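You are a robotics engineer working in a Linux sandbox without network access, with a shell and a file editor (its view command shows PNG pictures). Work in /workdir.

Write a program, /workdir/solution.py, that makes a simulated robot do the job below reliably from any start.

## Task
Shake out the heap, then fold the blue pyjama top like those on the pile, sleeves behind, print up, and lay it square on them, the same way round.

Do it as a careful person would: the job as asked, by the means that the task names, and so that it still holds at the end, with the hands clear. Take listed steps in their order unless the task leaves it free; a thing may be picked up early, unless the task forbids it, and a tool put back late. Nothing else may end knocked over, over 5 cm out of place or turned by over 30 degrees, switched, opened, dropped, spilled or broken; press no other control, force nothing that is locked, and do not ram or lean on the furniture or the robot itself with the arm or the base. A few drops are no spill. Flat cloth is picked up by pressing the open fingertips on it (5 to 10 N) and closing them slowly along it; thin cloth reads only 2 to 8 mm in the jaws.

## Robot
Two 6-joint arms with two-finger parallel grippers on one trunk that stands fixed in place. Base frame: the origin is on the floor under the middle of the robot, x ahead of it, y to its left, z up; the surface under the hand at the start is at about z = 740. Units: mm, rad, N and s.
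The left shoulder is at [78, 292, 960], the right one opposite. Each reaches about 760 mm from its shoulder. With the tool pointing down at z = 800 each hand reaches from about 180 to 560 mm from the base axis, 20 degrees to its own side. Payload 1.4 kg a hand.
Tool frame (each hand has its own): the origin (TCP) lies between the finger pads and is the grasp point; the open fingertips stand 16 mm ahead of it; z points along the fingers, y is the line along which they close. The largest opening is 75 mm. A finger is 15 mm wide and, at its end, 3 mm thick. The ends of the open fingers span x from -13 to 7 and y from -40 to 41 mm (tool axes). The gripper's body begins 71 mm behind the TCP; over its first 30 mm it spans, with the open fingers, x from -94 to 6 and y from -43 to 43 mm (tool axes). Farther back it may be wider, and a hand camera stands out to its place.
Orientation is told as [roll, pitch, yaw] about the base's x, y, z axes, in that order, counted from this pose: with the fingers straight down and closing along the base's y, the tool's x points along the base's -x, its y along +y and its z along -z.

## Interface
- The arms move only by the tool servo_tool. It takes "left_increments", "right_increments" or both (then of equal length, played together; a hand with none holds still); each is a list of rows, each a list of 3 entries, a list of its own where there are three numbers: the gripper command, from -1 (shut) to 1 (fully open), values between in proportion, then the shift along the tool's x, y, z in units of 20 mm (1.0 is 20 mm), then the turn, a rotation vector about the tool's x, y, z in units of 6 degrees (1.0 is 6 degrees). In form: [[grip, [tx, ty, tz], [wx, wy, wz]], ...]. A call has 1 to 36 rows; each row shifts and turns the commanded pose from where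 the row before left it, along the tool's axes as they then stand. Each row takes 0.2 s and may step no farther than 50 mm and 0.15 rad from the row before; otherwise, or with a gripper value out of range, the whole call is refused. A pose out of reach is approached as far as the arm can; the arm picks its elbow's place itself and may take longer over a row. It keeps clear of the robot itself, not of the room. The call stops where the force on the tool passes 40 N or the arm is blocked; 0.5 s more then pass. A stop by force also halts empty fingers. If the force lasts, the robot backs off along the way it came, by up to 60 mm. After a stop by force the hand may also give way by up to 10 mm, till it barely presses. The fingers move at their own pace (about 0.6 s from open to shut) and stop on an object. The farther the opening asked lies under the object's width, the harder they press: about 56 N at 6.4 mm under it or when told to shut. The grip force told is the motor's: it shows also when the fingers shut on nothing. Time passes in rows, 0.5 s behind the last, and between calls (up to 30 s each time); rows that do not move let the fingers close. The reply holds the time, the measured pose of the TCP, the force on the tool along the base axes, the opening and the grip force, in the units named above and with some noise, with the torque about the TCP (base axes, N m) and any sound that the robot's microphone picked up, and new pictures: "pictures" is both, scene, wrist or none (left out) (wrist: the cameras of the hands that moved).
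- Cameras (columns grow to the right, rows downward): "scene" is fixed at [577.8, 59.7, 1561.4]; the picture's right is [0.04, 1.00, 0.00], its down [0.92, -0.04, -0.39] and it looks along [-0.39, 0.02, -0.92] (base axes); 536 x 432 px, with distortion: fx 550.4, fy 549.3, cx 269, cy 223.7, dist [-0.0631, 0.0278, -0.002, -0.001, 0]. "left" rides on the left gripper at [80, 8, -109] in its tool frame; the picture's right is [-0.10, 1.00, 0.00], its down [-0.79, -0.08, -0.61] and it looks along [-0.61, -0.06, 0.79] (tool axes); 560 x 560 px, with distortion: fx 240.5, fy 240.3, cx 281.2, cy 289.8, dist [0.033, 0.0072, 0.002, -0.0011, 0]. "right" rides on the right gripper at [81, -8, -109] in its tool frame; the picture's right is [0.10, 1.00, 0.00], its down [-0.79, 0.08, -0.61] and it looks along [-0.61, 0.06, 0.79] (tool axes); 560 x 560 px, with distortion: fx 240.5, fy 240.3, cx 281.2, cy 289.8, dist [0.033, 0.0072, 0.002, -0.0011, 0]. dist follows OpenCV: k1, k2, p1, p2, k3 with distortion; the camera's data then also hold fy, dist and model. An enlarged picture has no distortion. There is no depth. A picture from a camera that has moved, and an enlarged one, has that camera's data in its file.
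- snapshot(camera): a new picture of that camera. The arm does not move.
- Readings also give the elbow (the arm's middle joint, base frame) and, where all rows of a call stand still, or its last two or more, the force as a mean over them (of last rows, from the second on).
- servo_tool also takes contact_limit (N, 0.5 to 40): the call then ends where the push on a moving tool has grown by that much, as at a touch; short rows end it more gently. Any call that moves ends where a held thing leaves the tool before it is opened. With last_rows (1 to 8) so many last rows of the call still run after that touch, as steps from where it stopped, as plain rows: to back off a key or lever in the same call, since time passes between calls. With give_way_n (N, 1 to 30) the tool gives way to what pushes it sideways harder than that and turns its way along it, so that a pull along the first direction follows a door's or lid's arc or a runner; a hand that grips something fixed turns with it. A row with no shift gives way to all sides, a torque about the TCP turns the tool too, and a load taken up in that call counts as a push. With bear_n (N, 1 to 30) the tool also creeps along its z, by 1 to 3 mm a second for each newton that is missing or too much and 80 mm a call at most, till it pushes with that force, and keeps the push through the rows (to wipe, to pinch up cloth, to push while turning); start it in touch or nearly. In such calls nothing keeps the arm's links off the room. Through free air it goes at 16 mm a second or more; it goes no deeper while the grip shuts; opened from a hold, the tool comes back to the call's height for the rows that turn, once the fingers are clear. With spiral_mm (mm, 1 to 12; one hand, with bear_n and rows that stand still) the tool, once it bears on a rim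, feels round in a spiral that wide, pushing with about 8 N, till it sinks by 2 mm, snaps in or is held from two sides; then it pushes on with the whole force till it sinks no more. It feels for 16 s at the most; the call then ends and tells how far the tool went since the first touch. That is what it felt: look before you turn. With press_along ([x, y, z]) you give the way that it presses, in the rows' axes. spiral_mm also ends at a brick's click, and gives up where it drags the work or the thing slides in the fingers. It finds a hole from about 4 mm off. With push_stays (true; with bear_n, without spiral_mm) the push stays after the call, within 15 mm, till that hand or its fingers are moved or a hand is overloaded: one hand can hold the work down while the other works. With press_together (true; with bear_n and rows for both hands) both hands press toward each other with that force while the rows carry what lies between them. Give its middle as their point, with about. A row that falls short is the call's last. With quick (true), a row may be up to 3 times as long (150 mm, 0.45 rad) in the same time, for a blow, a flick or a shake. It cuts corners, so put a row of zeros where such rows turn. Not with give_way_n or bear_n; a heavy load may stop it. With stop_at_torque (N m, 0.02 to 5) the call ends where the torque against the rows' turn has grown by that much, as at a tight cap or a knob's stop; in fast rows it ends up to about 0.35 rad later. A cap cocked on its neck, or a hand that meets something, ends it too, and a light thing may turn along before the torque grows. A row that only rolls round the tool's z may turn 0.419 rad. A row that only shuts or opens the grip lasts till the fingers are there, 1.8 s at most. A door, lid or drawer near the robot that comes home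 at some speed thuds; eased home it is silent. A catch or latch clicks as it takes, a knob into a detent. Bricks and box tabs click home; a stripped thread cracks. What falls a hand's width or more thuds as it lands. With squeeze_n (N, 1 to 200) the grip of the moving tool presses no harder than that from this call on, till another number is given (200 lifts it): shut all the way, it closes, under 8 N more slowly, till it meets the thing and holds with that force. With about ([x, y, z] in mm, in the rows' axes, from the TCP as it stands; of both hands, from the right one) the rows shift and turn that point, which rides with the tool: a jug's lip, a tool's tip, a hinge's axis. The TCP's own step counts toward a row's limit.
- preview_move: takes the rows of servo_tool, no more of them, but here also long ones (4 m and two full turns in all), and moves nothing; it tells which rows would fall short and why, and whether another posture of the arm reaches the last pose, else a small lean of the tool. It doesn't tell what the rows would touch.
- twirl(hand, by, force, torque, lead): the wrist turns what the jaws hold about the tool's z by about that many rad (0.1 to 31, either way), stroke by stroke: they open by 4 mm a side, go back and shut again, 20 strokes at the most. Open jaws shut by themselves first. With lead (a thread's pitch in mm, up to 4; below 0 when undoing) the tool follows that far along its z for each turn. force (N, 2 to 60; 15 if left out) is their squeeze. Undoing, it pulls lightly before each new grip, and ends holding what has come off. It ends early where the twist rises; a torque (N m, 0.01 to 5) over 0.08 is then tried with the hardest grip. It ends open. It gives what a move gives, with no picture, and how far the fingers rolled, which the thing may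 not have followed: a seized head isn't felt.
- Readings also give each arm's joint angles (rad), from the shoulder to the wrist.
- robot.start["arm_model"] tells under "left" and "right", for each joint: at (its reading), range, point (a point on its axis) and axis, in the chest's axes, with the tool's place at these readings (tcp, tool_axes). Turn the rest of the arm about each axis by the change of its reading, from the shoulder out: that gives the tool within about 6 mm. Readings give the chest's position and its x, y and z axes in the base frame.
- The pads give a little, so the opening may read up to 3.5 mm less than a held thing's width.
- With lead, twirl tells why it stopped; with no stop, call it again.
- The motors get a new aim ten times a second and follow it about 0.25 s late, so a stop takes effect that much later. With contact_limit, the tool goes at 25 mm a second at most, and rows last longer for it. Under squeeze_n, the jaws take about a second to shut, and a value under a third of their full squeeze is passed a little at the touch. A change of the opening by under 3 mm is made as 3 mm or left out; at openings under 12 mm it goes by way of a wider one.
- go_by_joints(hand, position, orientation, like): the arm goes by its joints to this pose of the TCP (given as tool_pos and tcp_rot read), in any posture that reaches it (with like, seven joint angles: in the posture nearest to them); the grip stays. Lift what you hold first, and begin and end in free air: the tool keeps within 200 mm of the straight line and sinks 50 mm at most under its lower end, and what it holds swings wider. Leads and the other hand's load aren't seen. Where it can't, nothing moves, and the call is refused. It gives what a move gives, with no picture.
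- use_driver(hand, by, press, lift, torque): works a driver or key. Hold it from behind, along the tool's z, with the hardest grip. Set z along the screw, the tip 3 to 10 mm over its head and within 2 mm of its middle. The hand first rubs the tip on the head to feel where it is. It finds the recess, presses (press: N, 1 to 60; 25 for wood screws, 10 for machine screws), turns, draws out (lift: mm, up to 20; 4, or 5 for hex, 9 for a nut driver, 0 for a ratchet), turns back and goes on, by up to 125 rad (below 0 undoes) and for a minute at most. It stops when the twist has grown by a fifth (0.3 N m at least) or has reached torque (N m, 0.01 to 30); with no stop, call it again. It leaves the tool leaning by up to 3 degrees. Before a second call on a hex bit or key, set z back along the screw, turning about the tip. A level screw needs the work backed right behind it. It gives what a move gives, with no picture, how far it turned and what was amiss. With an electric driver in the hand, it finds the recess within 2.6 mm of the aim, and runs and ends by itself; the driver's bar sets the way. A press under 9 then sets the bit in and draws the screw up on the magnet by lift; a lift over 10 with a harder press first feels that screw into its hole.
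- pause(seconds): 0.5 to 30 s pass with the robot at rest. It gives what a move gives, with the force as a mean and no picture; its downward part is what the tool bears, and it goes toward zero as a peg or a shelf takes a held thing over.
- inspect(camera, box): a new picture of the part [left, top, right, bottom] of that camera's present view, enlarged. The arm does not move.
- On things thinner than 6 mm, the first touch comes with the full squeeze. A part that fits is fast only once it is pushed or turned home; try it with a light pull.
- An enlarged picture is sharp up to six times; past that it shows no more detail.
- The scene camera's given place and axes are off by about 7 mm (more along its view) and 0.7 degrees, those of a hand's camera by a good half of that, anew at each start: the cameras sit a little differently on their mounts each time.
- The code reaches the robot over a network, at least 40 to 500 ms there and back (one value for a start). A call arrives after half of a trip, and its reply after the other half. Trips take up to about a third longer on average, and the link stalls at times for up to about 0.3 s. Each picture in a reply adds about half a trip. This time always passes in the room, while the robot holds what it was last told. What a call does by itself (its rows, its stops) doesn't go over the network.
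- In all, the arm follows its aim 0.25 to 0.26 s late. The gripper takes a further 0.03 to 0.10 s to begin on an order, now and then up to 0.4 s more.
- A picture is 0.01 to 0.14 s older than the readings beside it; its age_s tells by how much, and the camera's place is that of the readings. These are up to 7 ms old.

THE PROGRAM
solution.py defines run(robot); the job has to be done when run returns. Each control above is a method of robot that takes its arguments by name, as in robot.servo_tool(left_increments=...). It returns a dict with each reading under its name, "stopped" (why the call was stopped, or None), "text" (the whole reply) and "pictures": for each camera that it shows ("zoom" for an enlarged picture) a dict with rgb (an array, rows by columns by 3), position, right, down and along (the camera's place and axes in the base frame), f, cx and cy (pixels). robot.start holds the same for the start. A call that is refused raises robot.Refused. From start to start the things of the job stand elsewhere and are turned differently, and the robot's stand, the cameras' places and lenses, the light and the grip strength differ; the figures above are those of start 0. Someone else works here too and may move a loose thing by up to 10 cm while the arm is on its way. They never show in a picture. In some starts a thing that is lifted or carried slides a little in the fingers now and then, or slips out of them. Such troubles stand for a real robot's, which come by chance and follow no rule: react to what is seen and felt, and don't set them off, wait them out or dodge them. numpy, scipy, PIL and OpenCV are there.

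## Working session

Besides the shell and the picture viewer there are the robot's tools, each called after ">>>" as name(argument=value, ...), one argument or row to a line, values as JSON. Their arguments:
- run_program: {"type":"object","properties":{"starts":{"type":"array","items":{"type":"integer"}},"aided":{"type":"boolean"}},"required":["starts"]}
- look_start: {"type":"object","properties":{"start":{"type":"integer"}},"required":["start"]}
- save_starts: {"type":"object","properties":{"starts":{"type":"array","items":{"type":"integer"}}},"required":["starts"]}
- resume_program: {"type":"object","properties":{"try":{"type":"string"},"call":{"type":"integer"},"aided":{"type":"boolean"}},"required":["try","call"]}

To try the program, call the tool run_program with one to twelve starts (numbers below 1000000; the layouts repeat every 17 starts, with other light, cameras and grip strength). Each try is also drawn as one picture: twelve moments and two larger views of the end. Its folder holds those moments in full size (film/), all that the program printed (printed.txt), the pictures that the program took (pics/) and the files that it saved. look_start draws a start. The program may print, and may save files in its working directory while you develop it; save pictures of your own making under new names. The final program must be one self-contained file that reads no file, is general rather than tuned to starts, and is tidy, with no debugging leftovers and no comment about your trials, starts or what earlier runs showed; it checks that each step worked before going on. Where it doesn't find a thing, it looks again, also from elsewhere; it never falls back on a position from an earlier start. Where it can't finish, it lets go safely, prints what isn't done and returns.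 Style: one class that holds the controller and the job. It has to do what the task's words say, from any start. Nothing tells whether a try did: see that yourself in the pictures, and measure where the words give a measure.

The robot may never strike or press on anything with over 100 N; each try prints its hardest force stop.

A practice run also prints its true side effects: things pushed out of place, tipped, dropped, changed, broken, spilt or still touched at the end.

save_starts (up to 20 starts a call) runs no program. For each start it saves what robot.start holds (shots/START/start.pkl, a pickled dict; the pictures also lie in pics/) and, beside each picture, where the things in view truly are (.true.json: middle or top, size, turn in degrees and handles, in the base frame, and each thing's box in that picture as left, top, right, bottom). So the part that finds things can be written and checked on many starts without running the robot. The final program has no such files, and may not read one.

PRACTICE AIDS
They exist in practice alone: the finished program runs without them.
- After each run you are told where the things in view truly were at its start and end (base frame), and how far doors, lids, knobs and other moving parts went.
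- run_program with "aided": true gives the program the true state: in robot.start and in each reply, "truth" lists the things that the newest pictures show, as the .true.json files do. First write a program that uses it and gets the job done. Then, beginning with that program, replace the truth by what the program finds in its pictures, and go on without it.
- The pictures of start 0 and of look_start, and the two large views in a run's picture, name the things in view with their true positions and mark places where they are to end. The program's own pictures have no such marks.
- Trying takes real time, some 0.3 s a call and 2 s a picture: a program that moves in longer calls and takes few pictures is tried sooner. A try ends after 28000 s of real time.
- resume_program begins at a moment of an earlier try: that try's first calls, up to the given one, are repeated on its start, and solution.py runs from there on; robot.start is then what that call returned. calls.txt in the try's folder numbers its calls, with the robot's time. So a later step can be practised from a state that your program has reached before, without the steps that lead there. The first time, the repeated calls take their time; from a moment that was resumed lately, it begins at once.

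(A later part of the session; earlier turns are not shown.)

```bash
cd /workdir; cat dev/h_job.py
```

```text
    # ------------------------------------------------------------------- job

    def see_top(self, guess, s, z):
        """The top's outline from above a guessed frame's place s, and its own frame, from its print at height z."""
        outline = self.find_top(self.look(guess.xy(s, 0)), (TABLE_Z + 2 + z) / 2)
        found = {view["camera"]: self.print_in(view, guess, z) for view in outline.views}
        best, clearest = max(found.values(), key=lambda match: match[0])
        if best < PRINT_SHOWS:
            raise Setback("the print does not show")
        frames = {hand: frame for hand, (score, frame) in found.items()
                  if score >= PRINT_SHOWS and np.linalg.norm(frame.xy(*MOON) - clearest.xy(*MOON)) < 45}
        moon = np.mean([frame.xy(*MOON) for frame in frames.values()], axis=0)
        self.print_offsets = {hand: np.clip(frame.xy(*MOON) - moon, -20, 20) for hand, frame in frames.items()}
        return outline, Frame(moon, bearing(sum(unit(frame.heading) for frame in frames.values()))).moved(*-MOON)

    def cuffs(self, outline):
        """The sleeves' ends, the left hand's first.

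        They lie beside the print if that shows, else at a heap's two ends, else about where the hands last laid them.
        """
        cells = self.cells_of(outline)
        hull = cv2.convexHull(cells.astype(np.float32))[:, 0].astype(float)
        guess = Frame(cells.mean(axis=0), self.spread_at.heading + 160).moved(*-MOON)
        score, top = self.print_in(outline.views[-1], guess, outline.z, 130, 80)
        shows = score >= PRINT_SHOWS and np.ptp(hull, axis=0).max() > 300
        if shows or not self.heaped:
            s, t = (top if shows else self.spread_at.moved(CUFF_LAY[-1][0] + 105, 0, 180)).st(hull).T
            return hull[[np.argmax(side * t - 0.5 * np.abs(s - 105)) for side in (-1, 1)]]
        apart = np.linalg.norm(hull[:, None] - hull, axis=2)
        ends = hull[list(np.unravel_index(apart.argmax(), apart.shape))]
        return ends[np.argsort(ends @ unit(-55))]

    def draw_closer(self, outline, point, goal):
        """Draws the cloth at a point, or as near to it as a hand reaches, some way toward a goal."""
        near, far = sorted(HANDS, key=lambda hand: np.linalg.norm(point - ARM_BASE[hand][:2]))
        cells = self.cells_of(outline._replace(mask=ndimage.binary_erosion(outline.mask, iterations=4)))
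        beyond = np.maximum(np.linalg.norm(cells - ARM_BASE[near][:2], axis=1) - CUFF_REACH + 15, 0) + np.maximum(10 - self.on_table(cells), 0)
        point = cells[np.argmin(np.linalg.norm(cells - point, axis=1) + 10 * beyond)]
        self.park(far)
        self.pinch(self.grasps_at({near: at_height(point, TABLE_Z + 3)}, bearing(point - cells.mean(axis=0)) + CUFF_CLOSING, 30),
                   outline, 30, hover=120)
        goal = point + np.clip(np.linalg.norm(point - ARM_BASE[far][:2]) - 580, 60, 190) * unit(bearing(goal - point))
        self.carry(self.ways_through([({near: at_height(point, TABLE_Z + 28)}, 15), ({near: at_height(goal, TABLE_Z + 14)}, 15)], twist=40), step=25)
        self.let_go([near], rise=110)

    def cuff_grasps(self, outline):
        """Grasps at the cuffs; a cuff that its hand cannot reach is first drawn closer."""
        for _ in range(4):
            ends = self.cuffs(outline)
            axis = bearing(ends[0] - ends[1])
            points = {hand: at_height(Frame(end, axis).xy(*inset), TABLE_Z + 3) for hand, end, inset in zip(HANDS, ends, CUFF_INSETS)}
            lacks = {hand: max(np.linalg.norm((point - ARM_BASE[hand])[:2]) - CUFF_REACH, -self.on_table(point[:2]))
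                     for hand, point in points.items()}
            worse = max(HANDS, key=lacks.get)
            grasps = lacks[worse] < 0 and self.grasps_at(points, axis + CUFF_CLOSING, 20)
            if grasps:
                return grasps, outline
            self.draw_closer(outline, points[worse][:2], self.spread_at.xy(450, 130 if worse == "left" else -130))
            outline = self.find_top(self.look(ends.mean(axis=0)))
        raise Setback("the top cannot be reached as it lies")

    def shake_out(self, outline):
        """Lifts the top by its cuffs, stretches and shakes it, and lays it on its front with the hem far and free."""
        self.pinch(*self.cuff_grasps(outline), CUFF_OPENING, hover=120, force=6)
        self.heaped = False
        frame, spins = self.spread_at, (0, CUFF_SPIN)
        self.carry({hand: raised(self.aim(hand), 120) for hand in HANDS})
        self.carry(self.pair(frame, [(450, 260, 30)], 350, 15, spins), by_joints=True)
        for width in (420, 460, 500):
            self.carry(self.pair(frame, [(440, 350, 35)], width, 15, spins), settle=1)
            if width - self.hands_apart() > 22:
                break
        width = min(width, self.hands_apart() + 10)
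        self.shake(80, 2)
        self.carry(self.pair(frame, CUFF_LAY[:1], width, 15, spins), step=35, settle=2)
        self.carry(self.pair(frame, CUFF_LAY[1:], width, 15, spins), step=38)
        self.let_go(opening=30)
        return self.find_top(self.look(frame.xy(450, 0)))

    def spread(self, outline):
        """Lifts the top by the corners of its hem and lays it flat on its back."""
        frame = self.spread_at
        cells = frame.st(self.cells_of(outline))
        cells = cells[cells[:, 0] > cells[:, 0].max() - 110]
        corners = np.array([cells[np.argmax(cells @ (1, 0.8 * side))] for side in (1, -1)])
        hem = Frame(frame.xy(*corners.mean(axis=0)), frame.heading + bearing(corners[0] - corners[1]) - 90)
        width = np.linalg.norm(corners[0] - corners[1])
        self.note("hem", corners.round().tolist(), round(width))
        if not 270 < width < 340:
            raise Setback("the hem does not lie free")
        points = self.abreast(hem, [(-HEM_INSET[0], 2, 0)], width - 2 * HEM_INSET[1])[0][0]
        self.pinch(self.grasps_at(points, hem.heading + HEM_CLOSING, 25), outline, HEM_OPENING, force=6)
        width = self.hands_apart() + HEM_TAUT
        self.carry(self.ways_through(self.abreast(frame, [(560, 150, 30), (460, 400, 45)], width - 20), heading=frame.heading, twist=25))
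        self.carry(self.ways_through(self.abreast(frame, [(460, 480, 55)], width), heading=frame.heading, twist=25), settle=1)
        self.note("hem width", round(width), round(self.hands_apart()))
        self.shake(80, 2)
        self.lay(self.ways_through(self.abreast(frame, HEM_LAY, width), heading=frame.heading, twist=25), 4)

    def lay(self, ways, rest):
        """Carries the top to the start of ways, lets it come to rest, lays it along them and lets go."""
        self.carry({hand: way[0] for hand, way in ways.items()}, step=35, settle=rest)
        self.carry({hand: way[1:] for hand, way in ways.items()}, step=30, settle=1)
        self.let_go()

    def halve(self, leeway):
        """Lifts the flat top by its sides at half its length, and lays it down with the lower half behind."""
        outline, top = self.see_top(self.spread_at.moved(HEM_LAY[-1][0] + 405, 0, 180), 200, TABLE_Z + 6)
        cells = top.st(self.cells_of(outline))
        sides = np.array([np.percentile(np.r_[0, cells[np.abs(cells[:, 0] - s) < 6, 1]], (0, 100)) for s in (250, 280, 310)]).mean(axis=0)
        self.note("FLAT", round(top.heading), "s", cells[:, 0].min().round(), cells[:, 0].max().round(), "sides", sides)
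        if max(np.abs(sides - (-153, 153)).max(), cells[:, 0].min() - 10, 395 - cells[:, 0].max()) > 22 * leeway:
            raise Setback("the top does not lie flat")
        middle = top.moved(HALF_LENGTH, sides.mean(), 180 + MID_SKEW)
        points = self.abreast(middle, [(0, 2, 0)], np.ptp(sides) - 2 * MID_INSET)[0][0]
        self.pinch(self.grasps_at(points, middle.heading + 180, reversal=1.2), outline, MID_OPENING, by_print=top.heading)
        width = self.hands_apart() + MID_TAUT
        self.carry(self.ways_through(self.abreast(middle, [(0, 100, 15), (0, 200, 25), (0, 290, 30)], width), twist=25), step=40)
        self.shake(40, 1)
        self.note("mid width", round(np.ptp(sides) - 2 * MID_INSET), round(width), round(self.hands_apart()))
        self.lay(self.ways_through(self.abreast(self.halve_at, HALF_LAY, width), wrap(self.halve_at.heading - middle.heading),
                                   self.halve_at.heading, twist=HALF_TWIST), 3)

    def see_half(self, leeway):
        """The halved top's outline, its frame and its length from the collar to the fold."""
        outline, printed = self.see_top(self.halve_at.moved(228, 0, 180), 120, TABLE_Z + 14)
        cells, across = printed.st(self.cells_of(outline)), np.arange(-90, 91, 10)
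        slope, length = np.polyfit(across, [cells[np.abs(cells[:, 1] - t) < 5, 0].max(initial=0) for t in across], 1)
        skew = np.degrees(np.arctan(slope))
        top = printed.moved(*MOON, -skew / 2).moved(*-MOON)
        cells = top.st(self.cells_of(outline))
        body = cells[np.abs(cells[:, 1]) < SIDE_FOLD, 0]
        self.note("HALF L", round(length), "skew", round(skew, 1), "packet", cells.min(axis=0).round(), cells.max(axis=0).round(), "body", body.min().round())
        if max(abs(length - 216) / 15, abs(skew) / 4.5, abs(body.min() - 4) / 17) > leeway:
            raise Setback("the fold across the top is not straight")
        return outline, top, length

    def pile_offsets(self):
        """How far each hand has to shift to meet the pile as its own camera sees it; fetches the pile anew if it has moved."""
        for _ in range(3):
            self.park("right")
            seen = self.see_pile(self.pile, hand="left")
            off, turned = self.pile.offset_of(seen)
            if off < 50 and turned < 12:
                break
            self.fetch_pile()
        s, t = OFFSET_GAIN * np.clip(self.pile.st(seen.origin), -20, 20)
        return {hand: at_height(self.pile.xy(s, across) - self.pile.origin, 0) for hand, across in zip(HANDS, (t, 0))}

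    def fold_onto_pile(self, leeway):
        """Lifts the halved top along one side's fold, so that this sleeve hangs behind, and lays it on the pile over the other."""
        offsets = self.pile_offsets()
        outline, top, length = self.see_half(1.5 * leeway)
        cells = top.st(self.cells_of(outline))
        # The pinch at the shoulder has to catch the hem below it too.
        ends = {"right": SHOULDER_INSET,
                "left": cells[np.abs(cells[:, 1] - SIDE_FOLD) < 6, 0].max() - FOLD_INSET}
        points = {hand: at_height(top.xy(ends[hand], SIDE_FOLD), TABLE_Z + 3) for hand in HANDS}
        grasps = self.pinch(self.grasps_at(points, top.heading + 90, leans=LINE_LEANS), outline, LINE_OPENING, force=LINE_FORCE, spread=30,
                            by_print=top.heading + 90, least_gap=1.5)
        for gap in LINE_GAPS:
            if self.reply["right_finger_gap"] < gap:
                self.note("thin", self.reply["right_finger_gap"])
                self.jaws(["right"], LINE_OPENING)
                self.move({"right": raised(self.pose("right"), 30)})
                self.press_and_close({"right": grasps["right"]}, LINE_OPENING, LINE_FORCE + 2)
        middle, width = (ends["left"] + ends["right"]) / 2, self.hands_apart() + LINE_TAUT
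        line = top.moved(middle, SIDE_FOLD, -90)
        self.carry(self.ways_through(self.abreast(line, [(5, 60, 5), (30, 200, 15), (40, 340, 25)], width), 0, line.heading, LINE_TWIST,
                                     grasps, LINE_LEANS), step=40)
        self.lay_on_pile(grasps, line.heading, width, length / 2 - middle + LAY_FORWARD, offsets)
        self.jaws(HANDS, 25)
        self.covered = True
        self.move({hand: backed(self.aim(hand), 30) for hand in HANDS}, step=20)
        self.move(self.ways_through([({hand: tips_of(self.aim(hand)) + at_height(-30 * side * unit(self.pile.heading), 70)
                                       for hand, side in zip(HANDS, (1, -1))}, 10)], twist=40), step=30)

    def lay_on_pile(self, grasps, heading, width, forward, offsets):
        """Lays the hanging top across the pile; while it comes to lie askew, lifts it again and corrects the way."""
        # While the pile is pushed home, the top creeps a little ahead on it.
        creep = CREEP * Frame(self.pile.origin, self.pile.heading + wrap(self.home.heading - self.pile.heading) / 2).st(self.home.origin)
        turned, shift = wrap(self.pile.heading + 90 - heading), np.zeros(2)
        for attempt in range(4):
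            across = self.pile.moved(forward + shift[0] - creep[0], -creep[1], 90)
            if attempt:
                self.carry(self.ways_through(self.abreast(across, PILE_LIFT, width, PILE_Z), turned, across.heading, LINE_TWIST,
                                             grasps, LINE_LEANS), step=40)
            # Hanging, the top leans toward its fold, so the hands stay toward the collar by a share of their height.
            shear = (LAY_SHEAR + (shift[1] - shift[0]) / 180) * unit(self.pile.heading)
            stations = [({hand: point + offsets[hand] + at_height(shear * (point[2] - PILE_Z), 0) for hand, point in points.items()}, tilt)
                        for points, tilt in self.abreast(across, PILE_LAY, width, PILE_Z)]
            ways = self.ways_through(stations, turned, across.heading, LINE_TWIST, grasps, LAY_LEANS)
            self.carry({hand: way[0] for hand, way in ways.items()}, step=35, settle=LAY_REST)
            self.carry({hand: way[1:] for hand, way in ways.items()}, step=25, settle=2, pictures="wrist")
            error = self.laid_at() + creep[0]
            self.note("laid", attempt, shift, "error", error)
            if np.abs(error).max() < LAY_TOLERANCE + 2 * attempt:
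                return
            shift = np.clip(shift - error * (0.9 if attempt == 0 else 0.7), -40, 40)

    def beyond_corner(self, view, side, name):
        """How far a mask reaches, across the line of sight, beyond one of the pile's far corners."""
        corner = self.pile.xy(side * 104, 85)
        curtain = Frame(corner, bearing(corner - view["position"][:2]) - side * 90)
        outward, z = np.meshgrid(np.arange(-70.0, 71), np.arange(TABLE_Z + 5, TABLE_Z + 95))
        pixels = self.project(view, np.dstack([curtain.xy(outward, 0), z]))
        covered = cv2.remap(self.colours(view)[name].astype(np.float32), *pixels, cv2.INTER_LINEAR).sum(axis=0) > 3
        return outward[0, covered].max(initial=-40)

    def laid_at(self):
        """From the hands that have just laid the top: how far its near and its far side lie off along the pile."""
        left, right = (self.close_view(hand) for hand in HANDS)
        at_fold = self.beyond_corner(left, -1, "top") - np.clip(self.beyond_corner(left, -1, "upper"), -30, 5)
        # A camera that isn't beyond the collar's edge sees the near corner in the far one's place.
        at_collar = self.beyond_corner(right, 1, "top") if self.pile.st(right["position"])[0] > PILE_HALF[0] else 20 - 0.7 * at_fold
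        return LAY_GAUGE @ (1, at_fold, at_collar)

    def inspect_result(self):
        """Checks from above that the folded top lies along the pile's edges, with its print up and the same way round."""
        self.park("left")
        view, grid = self.look_down(self.pile.origin), self.pile.grid((-220, 220), (-220, 220))
        cells = grid.cells((self.patches([view], grid, (PILE_Z + 6, PILE_Z + 20), "top") + [np.ones(grid.shape, bool)])[0])
        self.note("RESULT", cells.min(axis=0), cells.max(axis=0), "area", len(cells) * 4)
        beyond = np.array([-cells.min(axis=0), cells.max(axis=0)]) - PILE_HALF
        if np.abs(beyond).max() > 25:
            self.undone.append("an edge of the top lies %d mm from the pile's" % np.abs(beyond).max())
        score, top = self.print_in(view, self.pile.moved(PILE_HALF[0], 0, 180), PILE_Z + 25, 50, 20)
        self.note("PRINT", round(float(score), 2), self.pile.st(top.xy(*MOON)), round(wrap(top.heading - self.pile.heading - 180)))
        if score < PRINT_SHOWS:
            self.undone.append("the print does not show as on the pile")

    def put_down(self):
        """Lays whatever the hands still hold on the table, lets go and lifts both hands clear."""
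        place = self.halve_at if self.pile_away else self.spread_at.moved(330, 0)
        stations = self.abreast(place, [(180, 260, 30), (30, 30, 10)], np.clip(self.hands_apart(), 200, 280))
        holding = [hand for hand in HANDS if self.holds(hand)]
        for hand in HANDS:
            if hand not in holding:
                self.jaws([hand], 40.0)
                self.move({hand: raised(self.aim(hand), max(TABLE_Z + 120 - self.aim(hand)[0][2], 1))})
                self.park(hand)
        if holding:
            self.move(self.ways_through([({hand: points[hand] for hand in holding}, tilt) for points, tilt in stations], twist=90), step=30)
            self.let_go(holding, 40.0, 110)

    def work(self):
        """The whole job; after a setback it begins again with shaking out, and is a little less particular."""
        outline = self.survey()
        self.plan_layout()
        for leeway in LEEWAYS:
            try:
                self.spread(self.shake_out(outline))
                self.halve(leeway)
                self.see_half(leeway)
                self.fetch_pile()
                self.fold_onto_pile(leeway)
                break
            except Setback as setback:
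                self.note("SETBACK", setback)
                self.put_down()
                if self.pile_away:
                    self.return_pile()
                outline = self.find_top(self.look(self.spread_at.xy(480, 0)))
        else:
            raise Unfinished("the top does not come to lie neatly")
        self.inspect_result()
        self.return_pile()

    def run(self):
        """Does the job, leaves the hands empty and clear in any case, and prints what is not done."""
        try:
            self.work()
        except Exception as reason:
            self.note("EXC", repr(reason)[:200], [(f.name, f.lineno) for f in __import__("traceback").extract_tb(reason.__traceback__)])
            self.undone.append(str(reason) if self.covered else "the top is not folded on the pile: %s" % reason)
                self.put_down()
                if self.pile_away:
                    self.return_pile()
        for hand in HANDS:
            with contextlib.suppress(Unfinished, self.robot.Refused):
                self.jaws([hand], 75.0)
                self.park(hand)
        if self.pile_away:
            self.undone.append("the pile is not back where it lay")
        print("Not done: " + "; ".join(self.undone) if self.undone else "The top lies folded on the pile.")
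```

```bash
cd /workdir; cat dev/f_room.py dev/g_pile.py
```

```text
    # ------------------------------------------------------------------ room

    def survey(self):
        """Calibrates the cameras, and finds the heap, the pile and the table; gives the heap's outline."""
        views = [self.view_of(hand, self.reply["pictures"][hand]) for hand in HANDS]
        for left, right in SURVEY:
            self.travel({"left": radial_pose("left", *left), "right": radial_pose("right", *right)}, pictures="wrist")
            views += [self.view_of(hand, self.reply["pictures"][hand]) for hand in HANDS]
        self.calibrate(views)
        views = [self.locate(view) for view in views]
        self.home = self.pile = self.see_pile(Frame(next(self.search(views, "upper", PILE_Z, ["right"])), 0))
        outline = self.find_top(views[2:])
        self.find_table(views, np.array([self.home.origin, self.cells_of(outline).mean(axis=0)]))
        return outline

    def search(self, views, name, z, hands):
        """Gives the middles of a mask's patches within reach of hands: first those in views, then looking round."""
        grid = Frame((0, 0), 0, (-400, 900), (-1150, 1000), 5.0)
        near = np.any([np.linalg.norm(grid.points(z) - ARM_BASE[hand], axis=2) < 850 for hand in hands], axis=0)
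        for left, right in ((0, -95), (45, -50), (-30, 0), (None, None)):
            for patch in self.patches(views, grid, [z], name):
                if 6000 < patch.sum() * grid.cell ** 2 < 160000 and near[patch].mean() > 0.7:
                    yield grid.cells(patch).mean(axis=0)
            if left is not None:
                views = self.pictures_from({"left": radial_pose("left", 240, left, 1130, 18),
                                            "right": radial_pose("right", 240, right, 1130, 12)})
        raise Unfinished("the %s is not to be seen" % ("blue top" if name == "top" else "pile"))

    def find_top(self, views, z=TABLE_Z + 4):
        """The outline of the blue top; looks again until the views show all of it."""
        for back in (260, 340, 180):
            grid = Frame(next(self.search(views, "top", z, HANDS)), 0)
            mask = self.silhouette(views, grid, z)
            seen = np.any([self.on_grid(view, grid, z)[0] for view in views], axis=0)
            if mask.any() and seen[ndimage.binary_dilation(mask, iterations=3)].mean() > 0.995:
                break
            views = self.look(grid.origin, back)
        return Outline(grid, mask, z, views)

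    @staticmethod
    def cells_of(outline):
        return outline.grid.xy(*outline.grid.cells(outline.mask).T)

    def pile_in(self, view, frame):
        """The pile's frame (toward the collars) near a guessed one, or None if a view doesn't show enough of it."""
        name, heights, half, least = (("pile", (TABLE_Z + 15, PILE_Z + 26), (110, 92), 0.42) if self.covered else
                                      ("upper", (PILE_Z - 12, PILE_Z - 2), (104, 85), 0.55))
        for shift, twist in ((120, 44 if self.covered else 90), (20, 16)):
            score, frame = self.match(view, name, heights, box_pattern(half), frame, shift, twist)
        grid = frame.grid((-100, 100), (-80, 80))
        moon = grid.cells(self.on_grid(view, grid, heights[1], "moon")[1])
        self.note("pile score", round(float(score), 2), len(moon))
        if score < least or len(moon) < 100:
            return None
        frame = frame.moved(0, 0, 180 * (moon[:, 0].mean() > 0))
        return Frame(frame.origin, wrap(frame.heading))

    def see_pile(self, guess, hand="right"):
        """The pile's frame, seen from above; looks again, and then round the table, if it isn't near a guess."""
        view = self.look_down(guess.origin, hand)
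        others = self.search([view], "top" if self.covered else "upper", PILE_Z, [hand])
        while not (found := self.pile_in(view, guess)):
            guess = Frame(next(others), guess.heading)
            view = self.look_down(guess.origin, hand)
        return found

    def find_table(self, views, things):
        """Finds the table's edges as the nearest sharp lines along the room's axes beyond things that lie on it."""
        ends = []
        for view in views:
            rays = np.stack(view["lines"][:2], axis=1) @ view["rotation"].T
            rays = rays[(rays[..., 2] < -0.2).all(axis=1) & (view["lines"][2] > 30)]
            points = view["position"] - rays / rays[..., 2:] * (view["position"][2] - TABLE_Z)
            shares = np.linspace(0.1, 0.9, 9)[:, None]
            u, v = self.project(view, points[:, :1] * shares + points[:, 1:] * (1 - shares))
            step = cv2.morphologyEx(cv2.GaussianBlur(view["rgb"].mean(axis=2), (0, 0), 1), cv2.MORPH_GRADIENT, np.ones((5, 5)))
            ends.append(points[np.median(ndimage.map_coordinates(step, [v, u], order=1), axis=1) > 0.05, :, :2])
        ends = np.concatenate(ends)
        ends = ends[np.linalg.norm(ends[:, :, None] - things, axis=3).max(axis=1).min(axis=1) > 260]
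        self.table = []
        for heading in self.room_yaw + np.arange(4) * 90:
            outward, along = Frame((0, 0), heading).st(ends).transpose(2, 1, 0)
            inside = Frame((0, 0), heading).st(things)
            keep = (np.ptp(outward, axis=0) < 0.05 * np.ptp(along, axis=0)) & (outward[0] > inside[:, 0].max() + 90)
            lengths = np.ptp(np.clip(along, inside[:, 1].min() - 130, inside[:, 1].max() + 130), axis=0)[keep]
            offsets = outward.mean(axis=0)[keep]
            edges = offsets[(np.abs(offsets[:, None] - offsets) < 12) @ lengths > 250]
            self.table.append((unit(heading), np.median(edges[edges < edges.min() + 20]) if len(edges) else inside[:, 0].max() + 150))

    def on_table(self, xy):
        """How far points lie inside the table's edges."""
        return np.min([edge - xy @ outward for outward, edge in self.table], axis=0)

    def off_walls(self, xy):
        """How far points lie from the table's edges that face away from the robot; a wall may stand there."""
        return np.min([edge - xy @ outward for outward, edge in self.table if edge > 0], axis=0)

    @staticmethod
    def off_pile(xy, origin, heading):
        """How far points lie outside a pile at a place."""
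        along, across = ((np.abs(((xy - origin) * unit(heading + turned)).sum(axis=-1))) for turned in (0, 90))
        return np.maximum(along - PILE_HALF[0], across - PILE_HALF[1])

    def places(self, usual, most_twist, cloth, reaches, avoid=None):
        """Places near the usual one (x, y, heading) for a step, best first: costs, origins, headings and cloth points.

        cloth lists points (s, t) on both sides, with the most that each may overhang the table; they stay off the pile
        to avoid. reaches gives, for each hand, points (s, t) with their easy and utmost distance from its base, and
        their easy and least distance from the box to keep out of.
        """
        x, y, twist = np.mgrid[-144:205:12, -384:385:12, -30:31:5].reshape(3, -1)
        origins = np.c_[x, y] + usual[:2]
        headings = usual[2] + twist + np.mean([azimuth(hand, origins) - azimuth(hand, usual[:2]) for hand in HANDS], axis=0)

        def placed(s, t):
            return origins + s[..., None] * unit(headings) + t[..., None] * unit(headings + 90)

        s, t, overhang = np.array([(s, side * t, overhang) for s, t, overhang in cloth for side in (1, -1)]).T[..., None]
        cloth = placed(s, t)
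        costs = (np.hypot(x, y) / 100) ** 2 + (twist / 12) ** 2 + hardship(twist, 0, most_twist)
        costs += hardship(self.on_table(cloth), np.maximum(35 - overhang, 10), -overhang).sum(axis=0)
        if avoid:
            costs += hardship(self.off_pile(cloth, avoid.origin, avoid.heading), 45, 10).sum(axis=0)
        for hand, points in reaches.items():
            s, t, *limits = np.array(points).T[..., None]
            costs += (hardship(np.linalg.norm(placed(s, t) - ARM_BASE[hand][:2], axis=2), *limits[:2])
                      + hardship(off_box(placed(s, t), KEEP_OUT), *limits[2:])).sum(axis=0)
        best = np.argsort(costs)[:2000]
        return costs[best], origins[best], headings[best], cloth[:, best]

    def plan_layout(self):
        """Chooses where the top is spread, where it is folded in half, and where the pile takes it."""
        reaches = {hand: [(160, side * 250, 710, 750, 30, 0), (-155, side * 250, 640, 660, 60, 15), (120, side * 135, 630, 660, 30, 0),
                          (215, side * 135, 735, 765, 30, 0), (-188, side * 135, 640, 660, 45, 5)]
                   for hand, side in zip(HANDS, (1, -1))}
        cloth = [(-190, 155, 40), (-110, 215, 80), (0, 150, -15), (70, 200, 70), (125, 150, 0), (200, 55, 30)]
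        _, origins, headings, _ = self.places((500, -10, 0), 60, cloth, reaches, self.home)
        self.spread_at = Frame(origins[0], headings[0]).moved(-500, 0)
        reaches = {"left": [(-104, 140, 630, 660, 45, 10), (176, 140, 730, 765, 60, 30), (-92, -86, 590, 640, 80, 30)],
                   "right": [(-104, -140, 630, 660, 90, 20), (176, -140, 730, 765, 60, 30), (68, -86, 545, 610, 80, 30)]}
        cloth = [(-114, 160, 80), (-50, 190, 100), (10, 200, 100), (60, 160, 60), (90, 110, 10), (114, 55, 10), (114, 0, 10), (-105, 90, 10)]
        costs, origins, headings, cloth = self.places((530, 126, -55), 35, cloth, reaches, self.home)
        reaches = {"left": [(-80, -80, 630, 740, 90, 30), (-80, 140, 750, 800, 30, 0)],
                   "right": [(75, -80, 620, 650, 75, 30), (0, 0, 550, 600, 110, 70)]}
        pile_costs, piles, pile_headings, _ = self.places((480, -210, -60), 15, [(*PILE_HALF, 40), (*-PILE_HALF, 40)], reaches)
        self.pushes_home = self.push_costs((480, -210, -60))
        pushes = self.pushes_home(np.c_[piles, pile_headings][None], 90)[0]
        pile_costs = pile_costs + 0.6 * pushes + 1.5 * np.maximum(pushes - 12, 0)
        clear = [self.off_pile(points[:, None], piles, pile_headings).min(axis=0) for points in cloth[4:14].transpose(1, 0, 2)]
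        costs = costs[:, None] + pile_costs + hardship(np.array(clear, np.float32), 45, 5)
        half, pile = np.unravel_index(costs.argmin(), costs.shape)
        self.halve_at = Frame(origins[half], headings[half]).moved(-114, 0)
        self.pile_at = Frame(piles[pile], pile_headings[pile])
        self.note("costs", round(costs.min()), half, pile)

    # ------------------------------------------------------------------ pile

    def draw_pile(self, pile, goal):
        """Presses the right hand's open fingertips on the pile and slides it round the arm's base toward a frame."""
        base = ARM_BASE["right"][:2]
        first, last = pile.origin - base, goal.origin - base
        swing = wrap(bearing(last) - bearing(first))
        grip = pile.st(pile.origin - np.clip(np.linalg.norm(first) - 520, 0, 85) * unit(bearing(first)))
        twist = swing + np.clip(wrap(goal.heading - pile.heading - swing), -125, 125) * (0.6 if np.linalg.norm(first) > 650 else 1)
        # The pile turns along only while it slides, so a short way goes by a detour.
        way, detour = [], np.clip(40 + 1.5 * abs(twist) - np.linalg.norm(last - first) / 2, 0, 70)
        for share in np.linspace(0, 1, int(np.linalg.norm(last - first) / 70 + abs(twist) / 40 + detour / 30) + 2):
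            radius = np.linalg.norm(first) * (1 - share) + np.linalg.norm(last) * share
            radius += (max(radius - detour, 370) - radius) * np.sin(np.pi * share)
            frame = Frame(base + radius * unit(bearing(first) + swing * share), pile.heading + twist * share)
            heading = bearing(first) + (swing - twist) * (0.1 if np.linalg.norm(first) > 650 else 0.3) + twist * share
            cost, poses = self.arranged({"right": at_height(frame.xy(*grip), PILE_Z)}, {"right": attitude(heading, 0)},
                                        {"right": way[-1][1] if way else attitude(heading, 20)}, twist=3, level=0.02)
            if np.isinf(cost):
                break
            way.append(poses["right"])
        if len(way) < 2:
            raise Unfinished("the pile is out of reach")
        self.opening["right"] = 75.0
        if not self.travel({"right": raised(way[0], 50)}):
            return
        self.move({"right": raised(way[0], 5)}, step=25, settle=1)
        lag = np.clip(self.pose("right")[0][2] - way[0][0][2] - 5, -8, 8)
        # A firm press keeps the garments together; it eases at the end, where the arm has to catch up with its command.
        for force in (DRAW_FORCE, DRAW_FORCE / 2):
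            pressed = [raised(pose, -lag - min(force * give("right", pose), DRAW_DEPTHS[pose is way[-1]])) for pose in way]
            if self.follow({"right": pressed[:1]}, step=12, settle=1):
                start = self.pose("right")[0]
                if self.follow({"right": pressed[1:]}, step=20, settle=1):
                    short = at_height((way[-1][0] - way[0][0]) - (self.pose("right")[0] - start), 0)
                    self.follow({"right": [(pressed[-1][0] + short, way[-1][1])]}, step=20, settle=1)
                break
        position, rotation = self.pose("right")
        self.follow({"right": [(at_height(position, self.aim("right")[0][2] + 10), rotation), (position + UP * 70, rotation)]}, step=30)

    def fetch_pile(self):
        """Slides the pile to where both hands reach it."""
        self.park("left")
        seen = self.see_pile(self.pile)
        self.home, self.pile, self.pile_away = seen if self.pile is self.home else self.home, seen, True
        for leeway in (1.0, 1.0, 1.0, 1.3, 1.6):
            self.draw_pile(self.pile, self.pile_at)
            self.pile = self.see_pile(self.pile_at)
            off, turned = self.pile_at.offset_of(self.pile)
            planned, actual = self.pushes_home(np.array([[[*frame.origin, frame.heading] for frame in (self.pile_at, self.pile)]]), 40)[0]
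            if off < 40 * leeway and turned < 20 * leeway and (actual < planned + 5 or leeway > 1):
                return
        raise Unfinished("the pile does not come within reach of both hands")

    def pushes(self, states, kinds, daring=0):
        """For piles (x, y, heading) and pushes on a side (offsets along it, slants, lengths): the piles after them,
        the fingertips' first and last places, the mean bearings into the side, and what they cost each hand.

        daring tells by how much the pushes may pass the limits within which a hand surely fits.
        """
        side, offset, slant, length = (part.ravel() for part in np.meshgrid(np.arange(4), *kinds))
        normal = states[0, 2] + 90 * side
        depth, half = PILE_HALF[side % 2] - 1, PILE_HALF[1 - side % 2]
        along, turned = offset * half, np.zeros(len(side))
        first = states[:, None, :2] - depth[:, None] * unit(normal) + along[:, None] * unit(normal + 90)
        last = first + length[:, None] * unit(normal + slant)
        # The pile swings out ahead of the fingertips against the table's friction, and they slip a little along its side.
        for _ in range(12):
            inward, sideways = unit(slant - turned).T * length / 12
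            swing = -(along * inward + depth * sideways * PUSH_GRIP) / (PILE_GYRATION ** 2 + along ** 2 + depth ** 2 * PUSH_GRIP)
            along, turned = along + (1 - PUSH_GRIP) * (sideways + swing * depth), turned + np.degrees(swing)
        middle = last + depth[:, None] * unit(normal + turned) - along[:, None] * unit(normal + turned + 90)
        fits = (np.abs(slant - turned) < 36) & (np.abs(turned) < 42) & (np.abs(along) < 0.8 * half)
        outcomes = np.dstack([middle, states[:, 2:] + turned])
        fits = fits & (self.on_table(middle) > np.minimum(75, self.on_table(states[:, None, :2]) + 1))
        fits = fits & (self.off_stand(outcomes) > np.minimum(15, self.off_stand(states[:, None]) + 1))
        fits = {hand: fits.copy() for hand in HANDS}
        for hand, (point, farther) in itertools.product(HANDS, ((first - 40 * unit(normal), 0), (last, 35))):
            radius, outward = np.linalg.norm(point - ARM_BASE[hand][:2], axis=2), azimuth(hand, point)
            reach = np.interp(np.abs(wrap(normal - outward)), *PUSH_REACH) + farther + daring
            camera = 130 * unit(outward) - 85 * unit(normal)
            camera *= np.minimum(160 / np.linalg.norm(camera, axis=2, keepdims=True), 1)
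            fits[hand] &= (radius < np.minimum(reach, 650)) & (radius > 220 + 30 * unit(normal - outward)[..., 0])
            fits[hand] &= (off_box(point - 30 * unit(normal), KEEP_OUT) > 12) & (self.on_table(point) > 10)
            fits[hand] &= self.off_walls(point + camera) > 15 - daring
        efforts = {hand: np.where(fits[hand], PUSH_EFFORT[hand], np.float32("inf")) for hand in HANDS}
        return outcomes, first, last, normal + turned / 2, efforts

    def off_stand(self, states):
        """How far piles (x, y, heading) lie from the box that the robot stands on."""
        middle, heading = states[..., :2], states[..., 2]
        across = (np.abs(middle) - BODY[:2] - np.abs(unit(heading)) * PILE_HALF[0] - np.abs(unit(heading + 90)) * PILE_HALF[1]).max(axis=-1)
        return np.where((np.abs(middle) > BODY[:2] - 30).all(axis=-1), self.off_pile(np.sign(middle) * BODY[:2], middle, heading), across)

    def misplacement(self, states):
        """How bad it is to leave piles (x, y, heading) as they lie, in pushes."""
        off, turned = np.linalg.norm(states[..., :2] - self.home.origin, axis=-1), np.abs(wrap(states[..., 2] - self.home.heading))
        return np.minimum((off / 13) ** 2 + (turned / 8) ** 2 + hardship(off, 22, 40) + hardship(self.off_stand(states), 22, 0), 60)

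    def push_costs(self, near):
        """A function that tells about how many more pushes bring home piles near one that a push of some length aims at."""
        home = np.array([*self.home.origin, self.home.heading])
        here = np.array([*near[:2], home[2] + wrap(near[2] - home[2])])
        cell, border = np.array([20.0, 20.0, 7.5]), np.array([8, 8, 5])
        low = np.floor(np.minimum(here - home, 0) / cell) - border
        shape = (np.ceil(np.maximum(here - home, 0) / cell) + border - low + 1).astype(int)
        states = home + (np.moveaxis(np.indices(shape), 0, -1) + low) * cell

        def indices(states):
            return np.moveaxis(np.dstack([states[..., :2] - home[:2], wrap(states[..., 2] - home[2])]) / cell - low, -1, 0)

        targets = []
        for layer in states.transpose(2, 0, 1, 3):
            outcomes, *_, efforts = self.pushes(layer.reshape(-1, 3), ([-0.65, -0.35, 0, 0.35, 0.65], [-18, 0, 18], PUSH_LENGTHS))
            cells = np.ravel_multi_index(indices(outcomes).round().astype(int), shape, mode="clip").astype(np.int32)
            targets.append((3 * cells + np.arange(cells.shape[1], dtype=np.int32) % 3, np.minimum(*efforts.values())))
        staying = costs = self.misplacement(states)
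        grazing = hardship(self.off_stand(states), 15, -10)
        for _ in range(14):
            # The longer a push, the less sure is where it ends.
            likely = np.stack([ndimage.gaussian_filter(costs, (5 + length / 12) * np.array([1, 1, 0.45]) / cell, mode="constant", cval=60.0)
                               for length in PUSH_LENGTHS], axis=-1)
            moving = np.stack([(effort + likely.ravel()[cells]).min(axis=1) for cells, effort in targets], axis=1)
            costs = np.minimum(staying, moving.reshape(shape) + grazing)

        def costs_after(states, lengths):
            kinds = np.broadcast_to(np.interp(lengths, PUSH_LENGTHS, range(3)), states.shape[:2])
            return np.minimum(self.misplacement(states) + 0.3 + (lengths / 50) ** 2,
                              ndimage.map_coordinates(likely, [*indices(states), kinds], order=1, cval=60.0))

        return costs_after

    def push_way(self, hand, first, last, normal):
        """Poses for a push with the shut fingers, whose front stands nearly upright, or None."""
        poses, count = [], int(np.linalg.norm(last - first) / 32) + 2
        spin = azimuth(hand, first) - normal
        first, last = np.array([first, last]) + PUSH_SHORT * unit(azimuth(hand, (first + last) / 2))
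        for point in [first - 40 * unit(normal), first - 20 * unit(normal), *np.linspace(first, last, count)]:
            wish = attitude(normal, PUSH_LEAN + (FINGER_SLANTS @ unit(spin)).max(), spin)
            cost, found = self.arranged({hand: at_height(point, PUSH_Z)}, {hand: wish},
                                        {hand: poses[-1][1] if poses else wish}, twist=30, lean=8, rises=(0,) if poses else (0, 90))
            pose = found[hand]
            edges = np.c_[np.tan(np.radians(FINGER_SLANTS)), np.ones(4)] @ pose[1].T
            centres = spheres(hand, pose, joints_for(hand, pose))[:, :2]
            if (np.isinf(cost) or (edges[:, :2] @ unit(normal) / edges[:, 2]).max() > 0.06
                    or (self.off_walls(centres) - SPHERE_RADIUS).min() < -12
                    or poses and np.linalg.norm(to_rotvec(poses[-1][1].T @ pose[1])) > 0.3):
                return None
            poses.append(pose)
            spin = bearing(pose[1][:, 1]) - 90 - normal
        return poses

    def push_pile(self, hand, way):
        """Moves the shut fingertips along a way just over the table, each joint led by what its friction holds back."""
        if hand == "left":
            self.park("right")
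        self.opening[hand] = 0.0
        before = joints_for(hand, raised(way[0], 90))
        done = self.travel({hand: raised(way[0], 90)})
        legs = [pose for start, end in zip(way, way[1:])
                for pose in self.between(hand, start, end, max(round(np.linalg.norm(end[0] - start[0]) / PUSH_LEG), 1), False)]
        lead, lag, heights = np.zeros(6), np.zeros(3), []
        for index, pose in enumerate(way[:1] + legs + way[-1:]):
            joints = joints_for(hand, pose)
            lead, before = np.clip(lead + 6 * (joints - before), -JOINT_LAG, JOINT_LAG), joints
            position, rotation = pose_for(hand, joints + PUSH_LEAD * lead - JOINT_SAG)
            if not (done and self.follow({hand: [(position - lag, rotation)]}, step=24)):
                break
            off = self.pose(hand)[0] - pose[0]
            # What friction holds back on the way down is let go as soon as the hand moves sideways.
            gain = 1.0 if off[2] < 0 else min(0.15 * index, PUSH_GAIN)
            lag = np.clip(lag + off * (0.3, 0.3, gain), -16, (16, 16, 11))
            heights.append(round(off[2]))
        self.note("heights", heights)
        self.last_push = [tips_of(way[0]), tips_of(way[2]), tips_of(way[-1]), tips_of(self.pose(hand)), way[-1][1]]
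        position, rotation = self.pose(hand)
        self.move({hand: [(position + (way[0][0] - way[2][0]) * 0.6 + UP * rise, rotation) for rise in (15, 100)]}, step=30)
        self.opening[hand] = 75.0
        if hand == "left":
            self.park("left")

    def next_push(self, pile, futile):
        """The best push for the pile, as a hand, its way and the frame that it leads to; None if none is worth it.

        futile lists the places where pushes began that led nowhere.
        """
        state = np.array([[*pile.origin, pile.heading]])
        staying = self.misplacement(state)[0]
        outcomes, firsts, lasts, normals, efforts = self.pushes(
            state, (np.linspace(-0.65, 0.65, 11), np.linspace(-20, 20, 9), [20, 30] * int(staying < 15) + [40, 60, 90, 125, 160]), 35)
        fresh = np.all([np.linalg.norm(firsts[0] - point, axis=1) > 45 for point in futile], axis=0)
        values, choices = np.where(fresh, self.pushes_home(outcomes, np.linalg.norm(lasts - firsts, axis=2))[0], np.inf), []
        for hand in HANDS:
            own = values + efforts[hand][0]
            best = own.reshape(44, -1).argmin(axis=1) + np.arange(0, len(own), len(own) // 44)
            choices += [(own[index], hand, index) for index in best if own[index] < staying]
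        for _, hand, index in sorted(choices):
            if way := self.push_way(hand, firsts[0, index], lasts[0, index], normals[index]):
                return hand, way, Frame(outcomes[0, index], outcomes[0, index, 2])
        return None

    def return_pile(self):
        """Pushes the pile back to where it lay."""
        self.park("left")
        self.pushes_home = self.push_costs([*self.pile.origin, self.pile.heading])
        self.pile, futile = self.see_pile(self.pile), []
        for _ in range(20):
            self.note("pile at", self.pile.origin, round(self.pile.heading), "off", self.home.st(self.pile.origin), round(wrap(self.pile.heading - self.home.heading)))
            push = self.next_push(self.pile, futile)
            if push is None:
                break
            hand, way, expected = push
            self.note("push to", hand, expected.origin, round(expected.heading))
            self.push_pile(hand, way)
            before, self.pile = self.pile, self.see_pile(expected)
            futile = futile + [tips_of(way[2])[:2]] if np.dot(before.offset_of(self.pile), (1, 2)) < 12 else []
        self.pile_away = False
        off, turned = self.home.offset_of(self.pile)
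        if off > 40 or turned > 24:
            raise Unfinished("the pile is %d mm and %d degrees from where it lay" % (off, turned))
```

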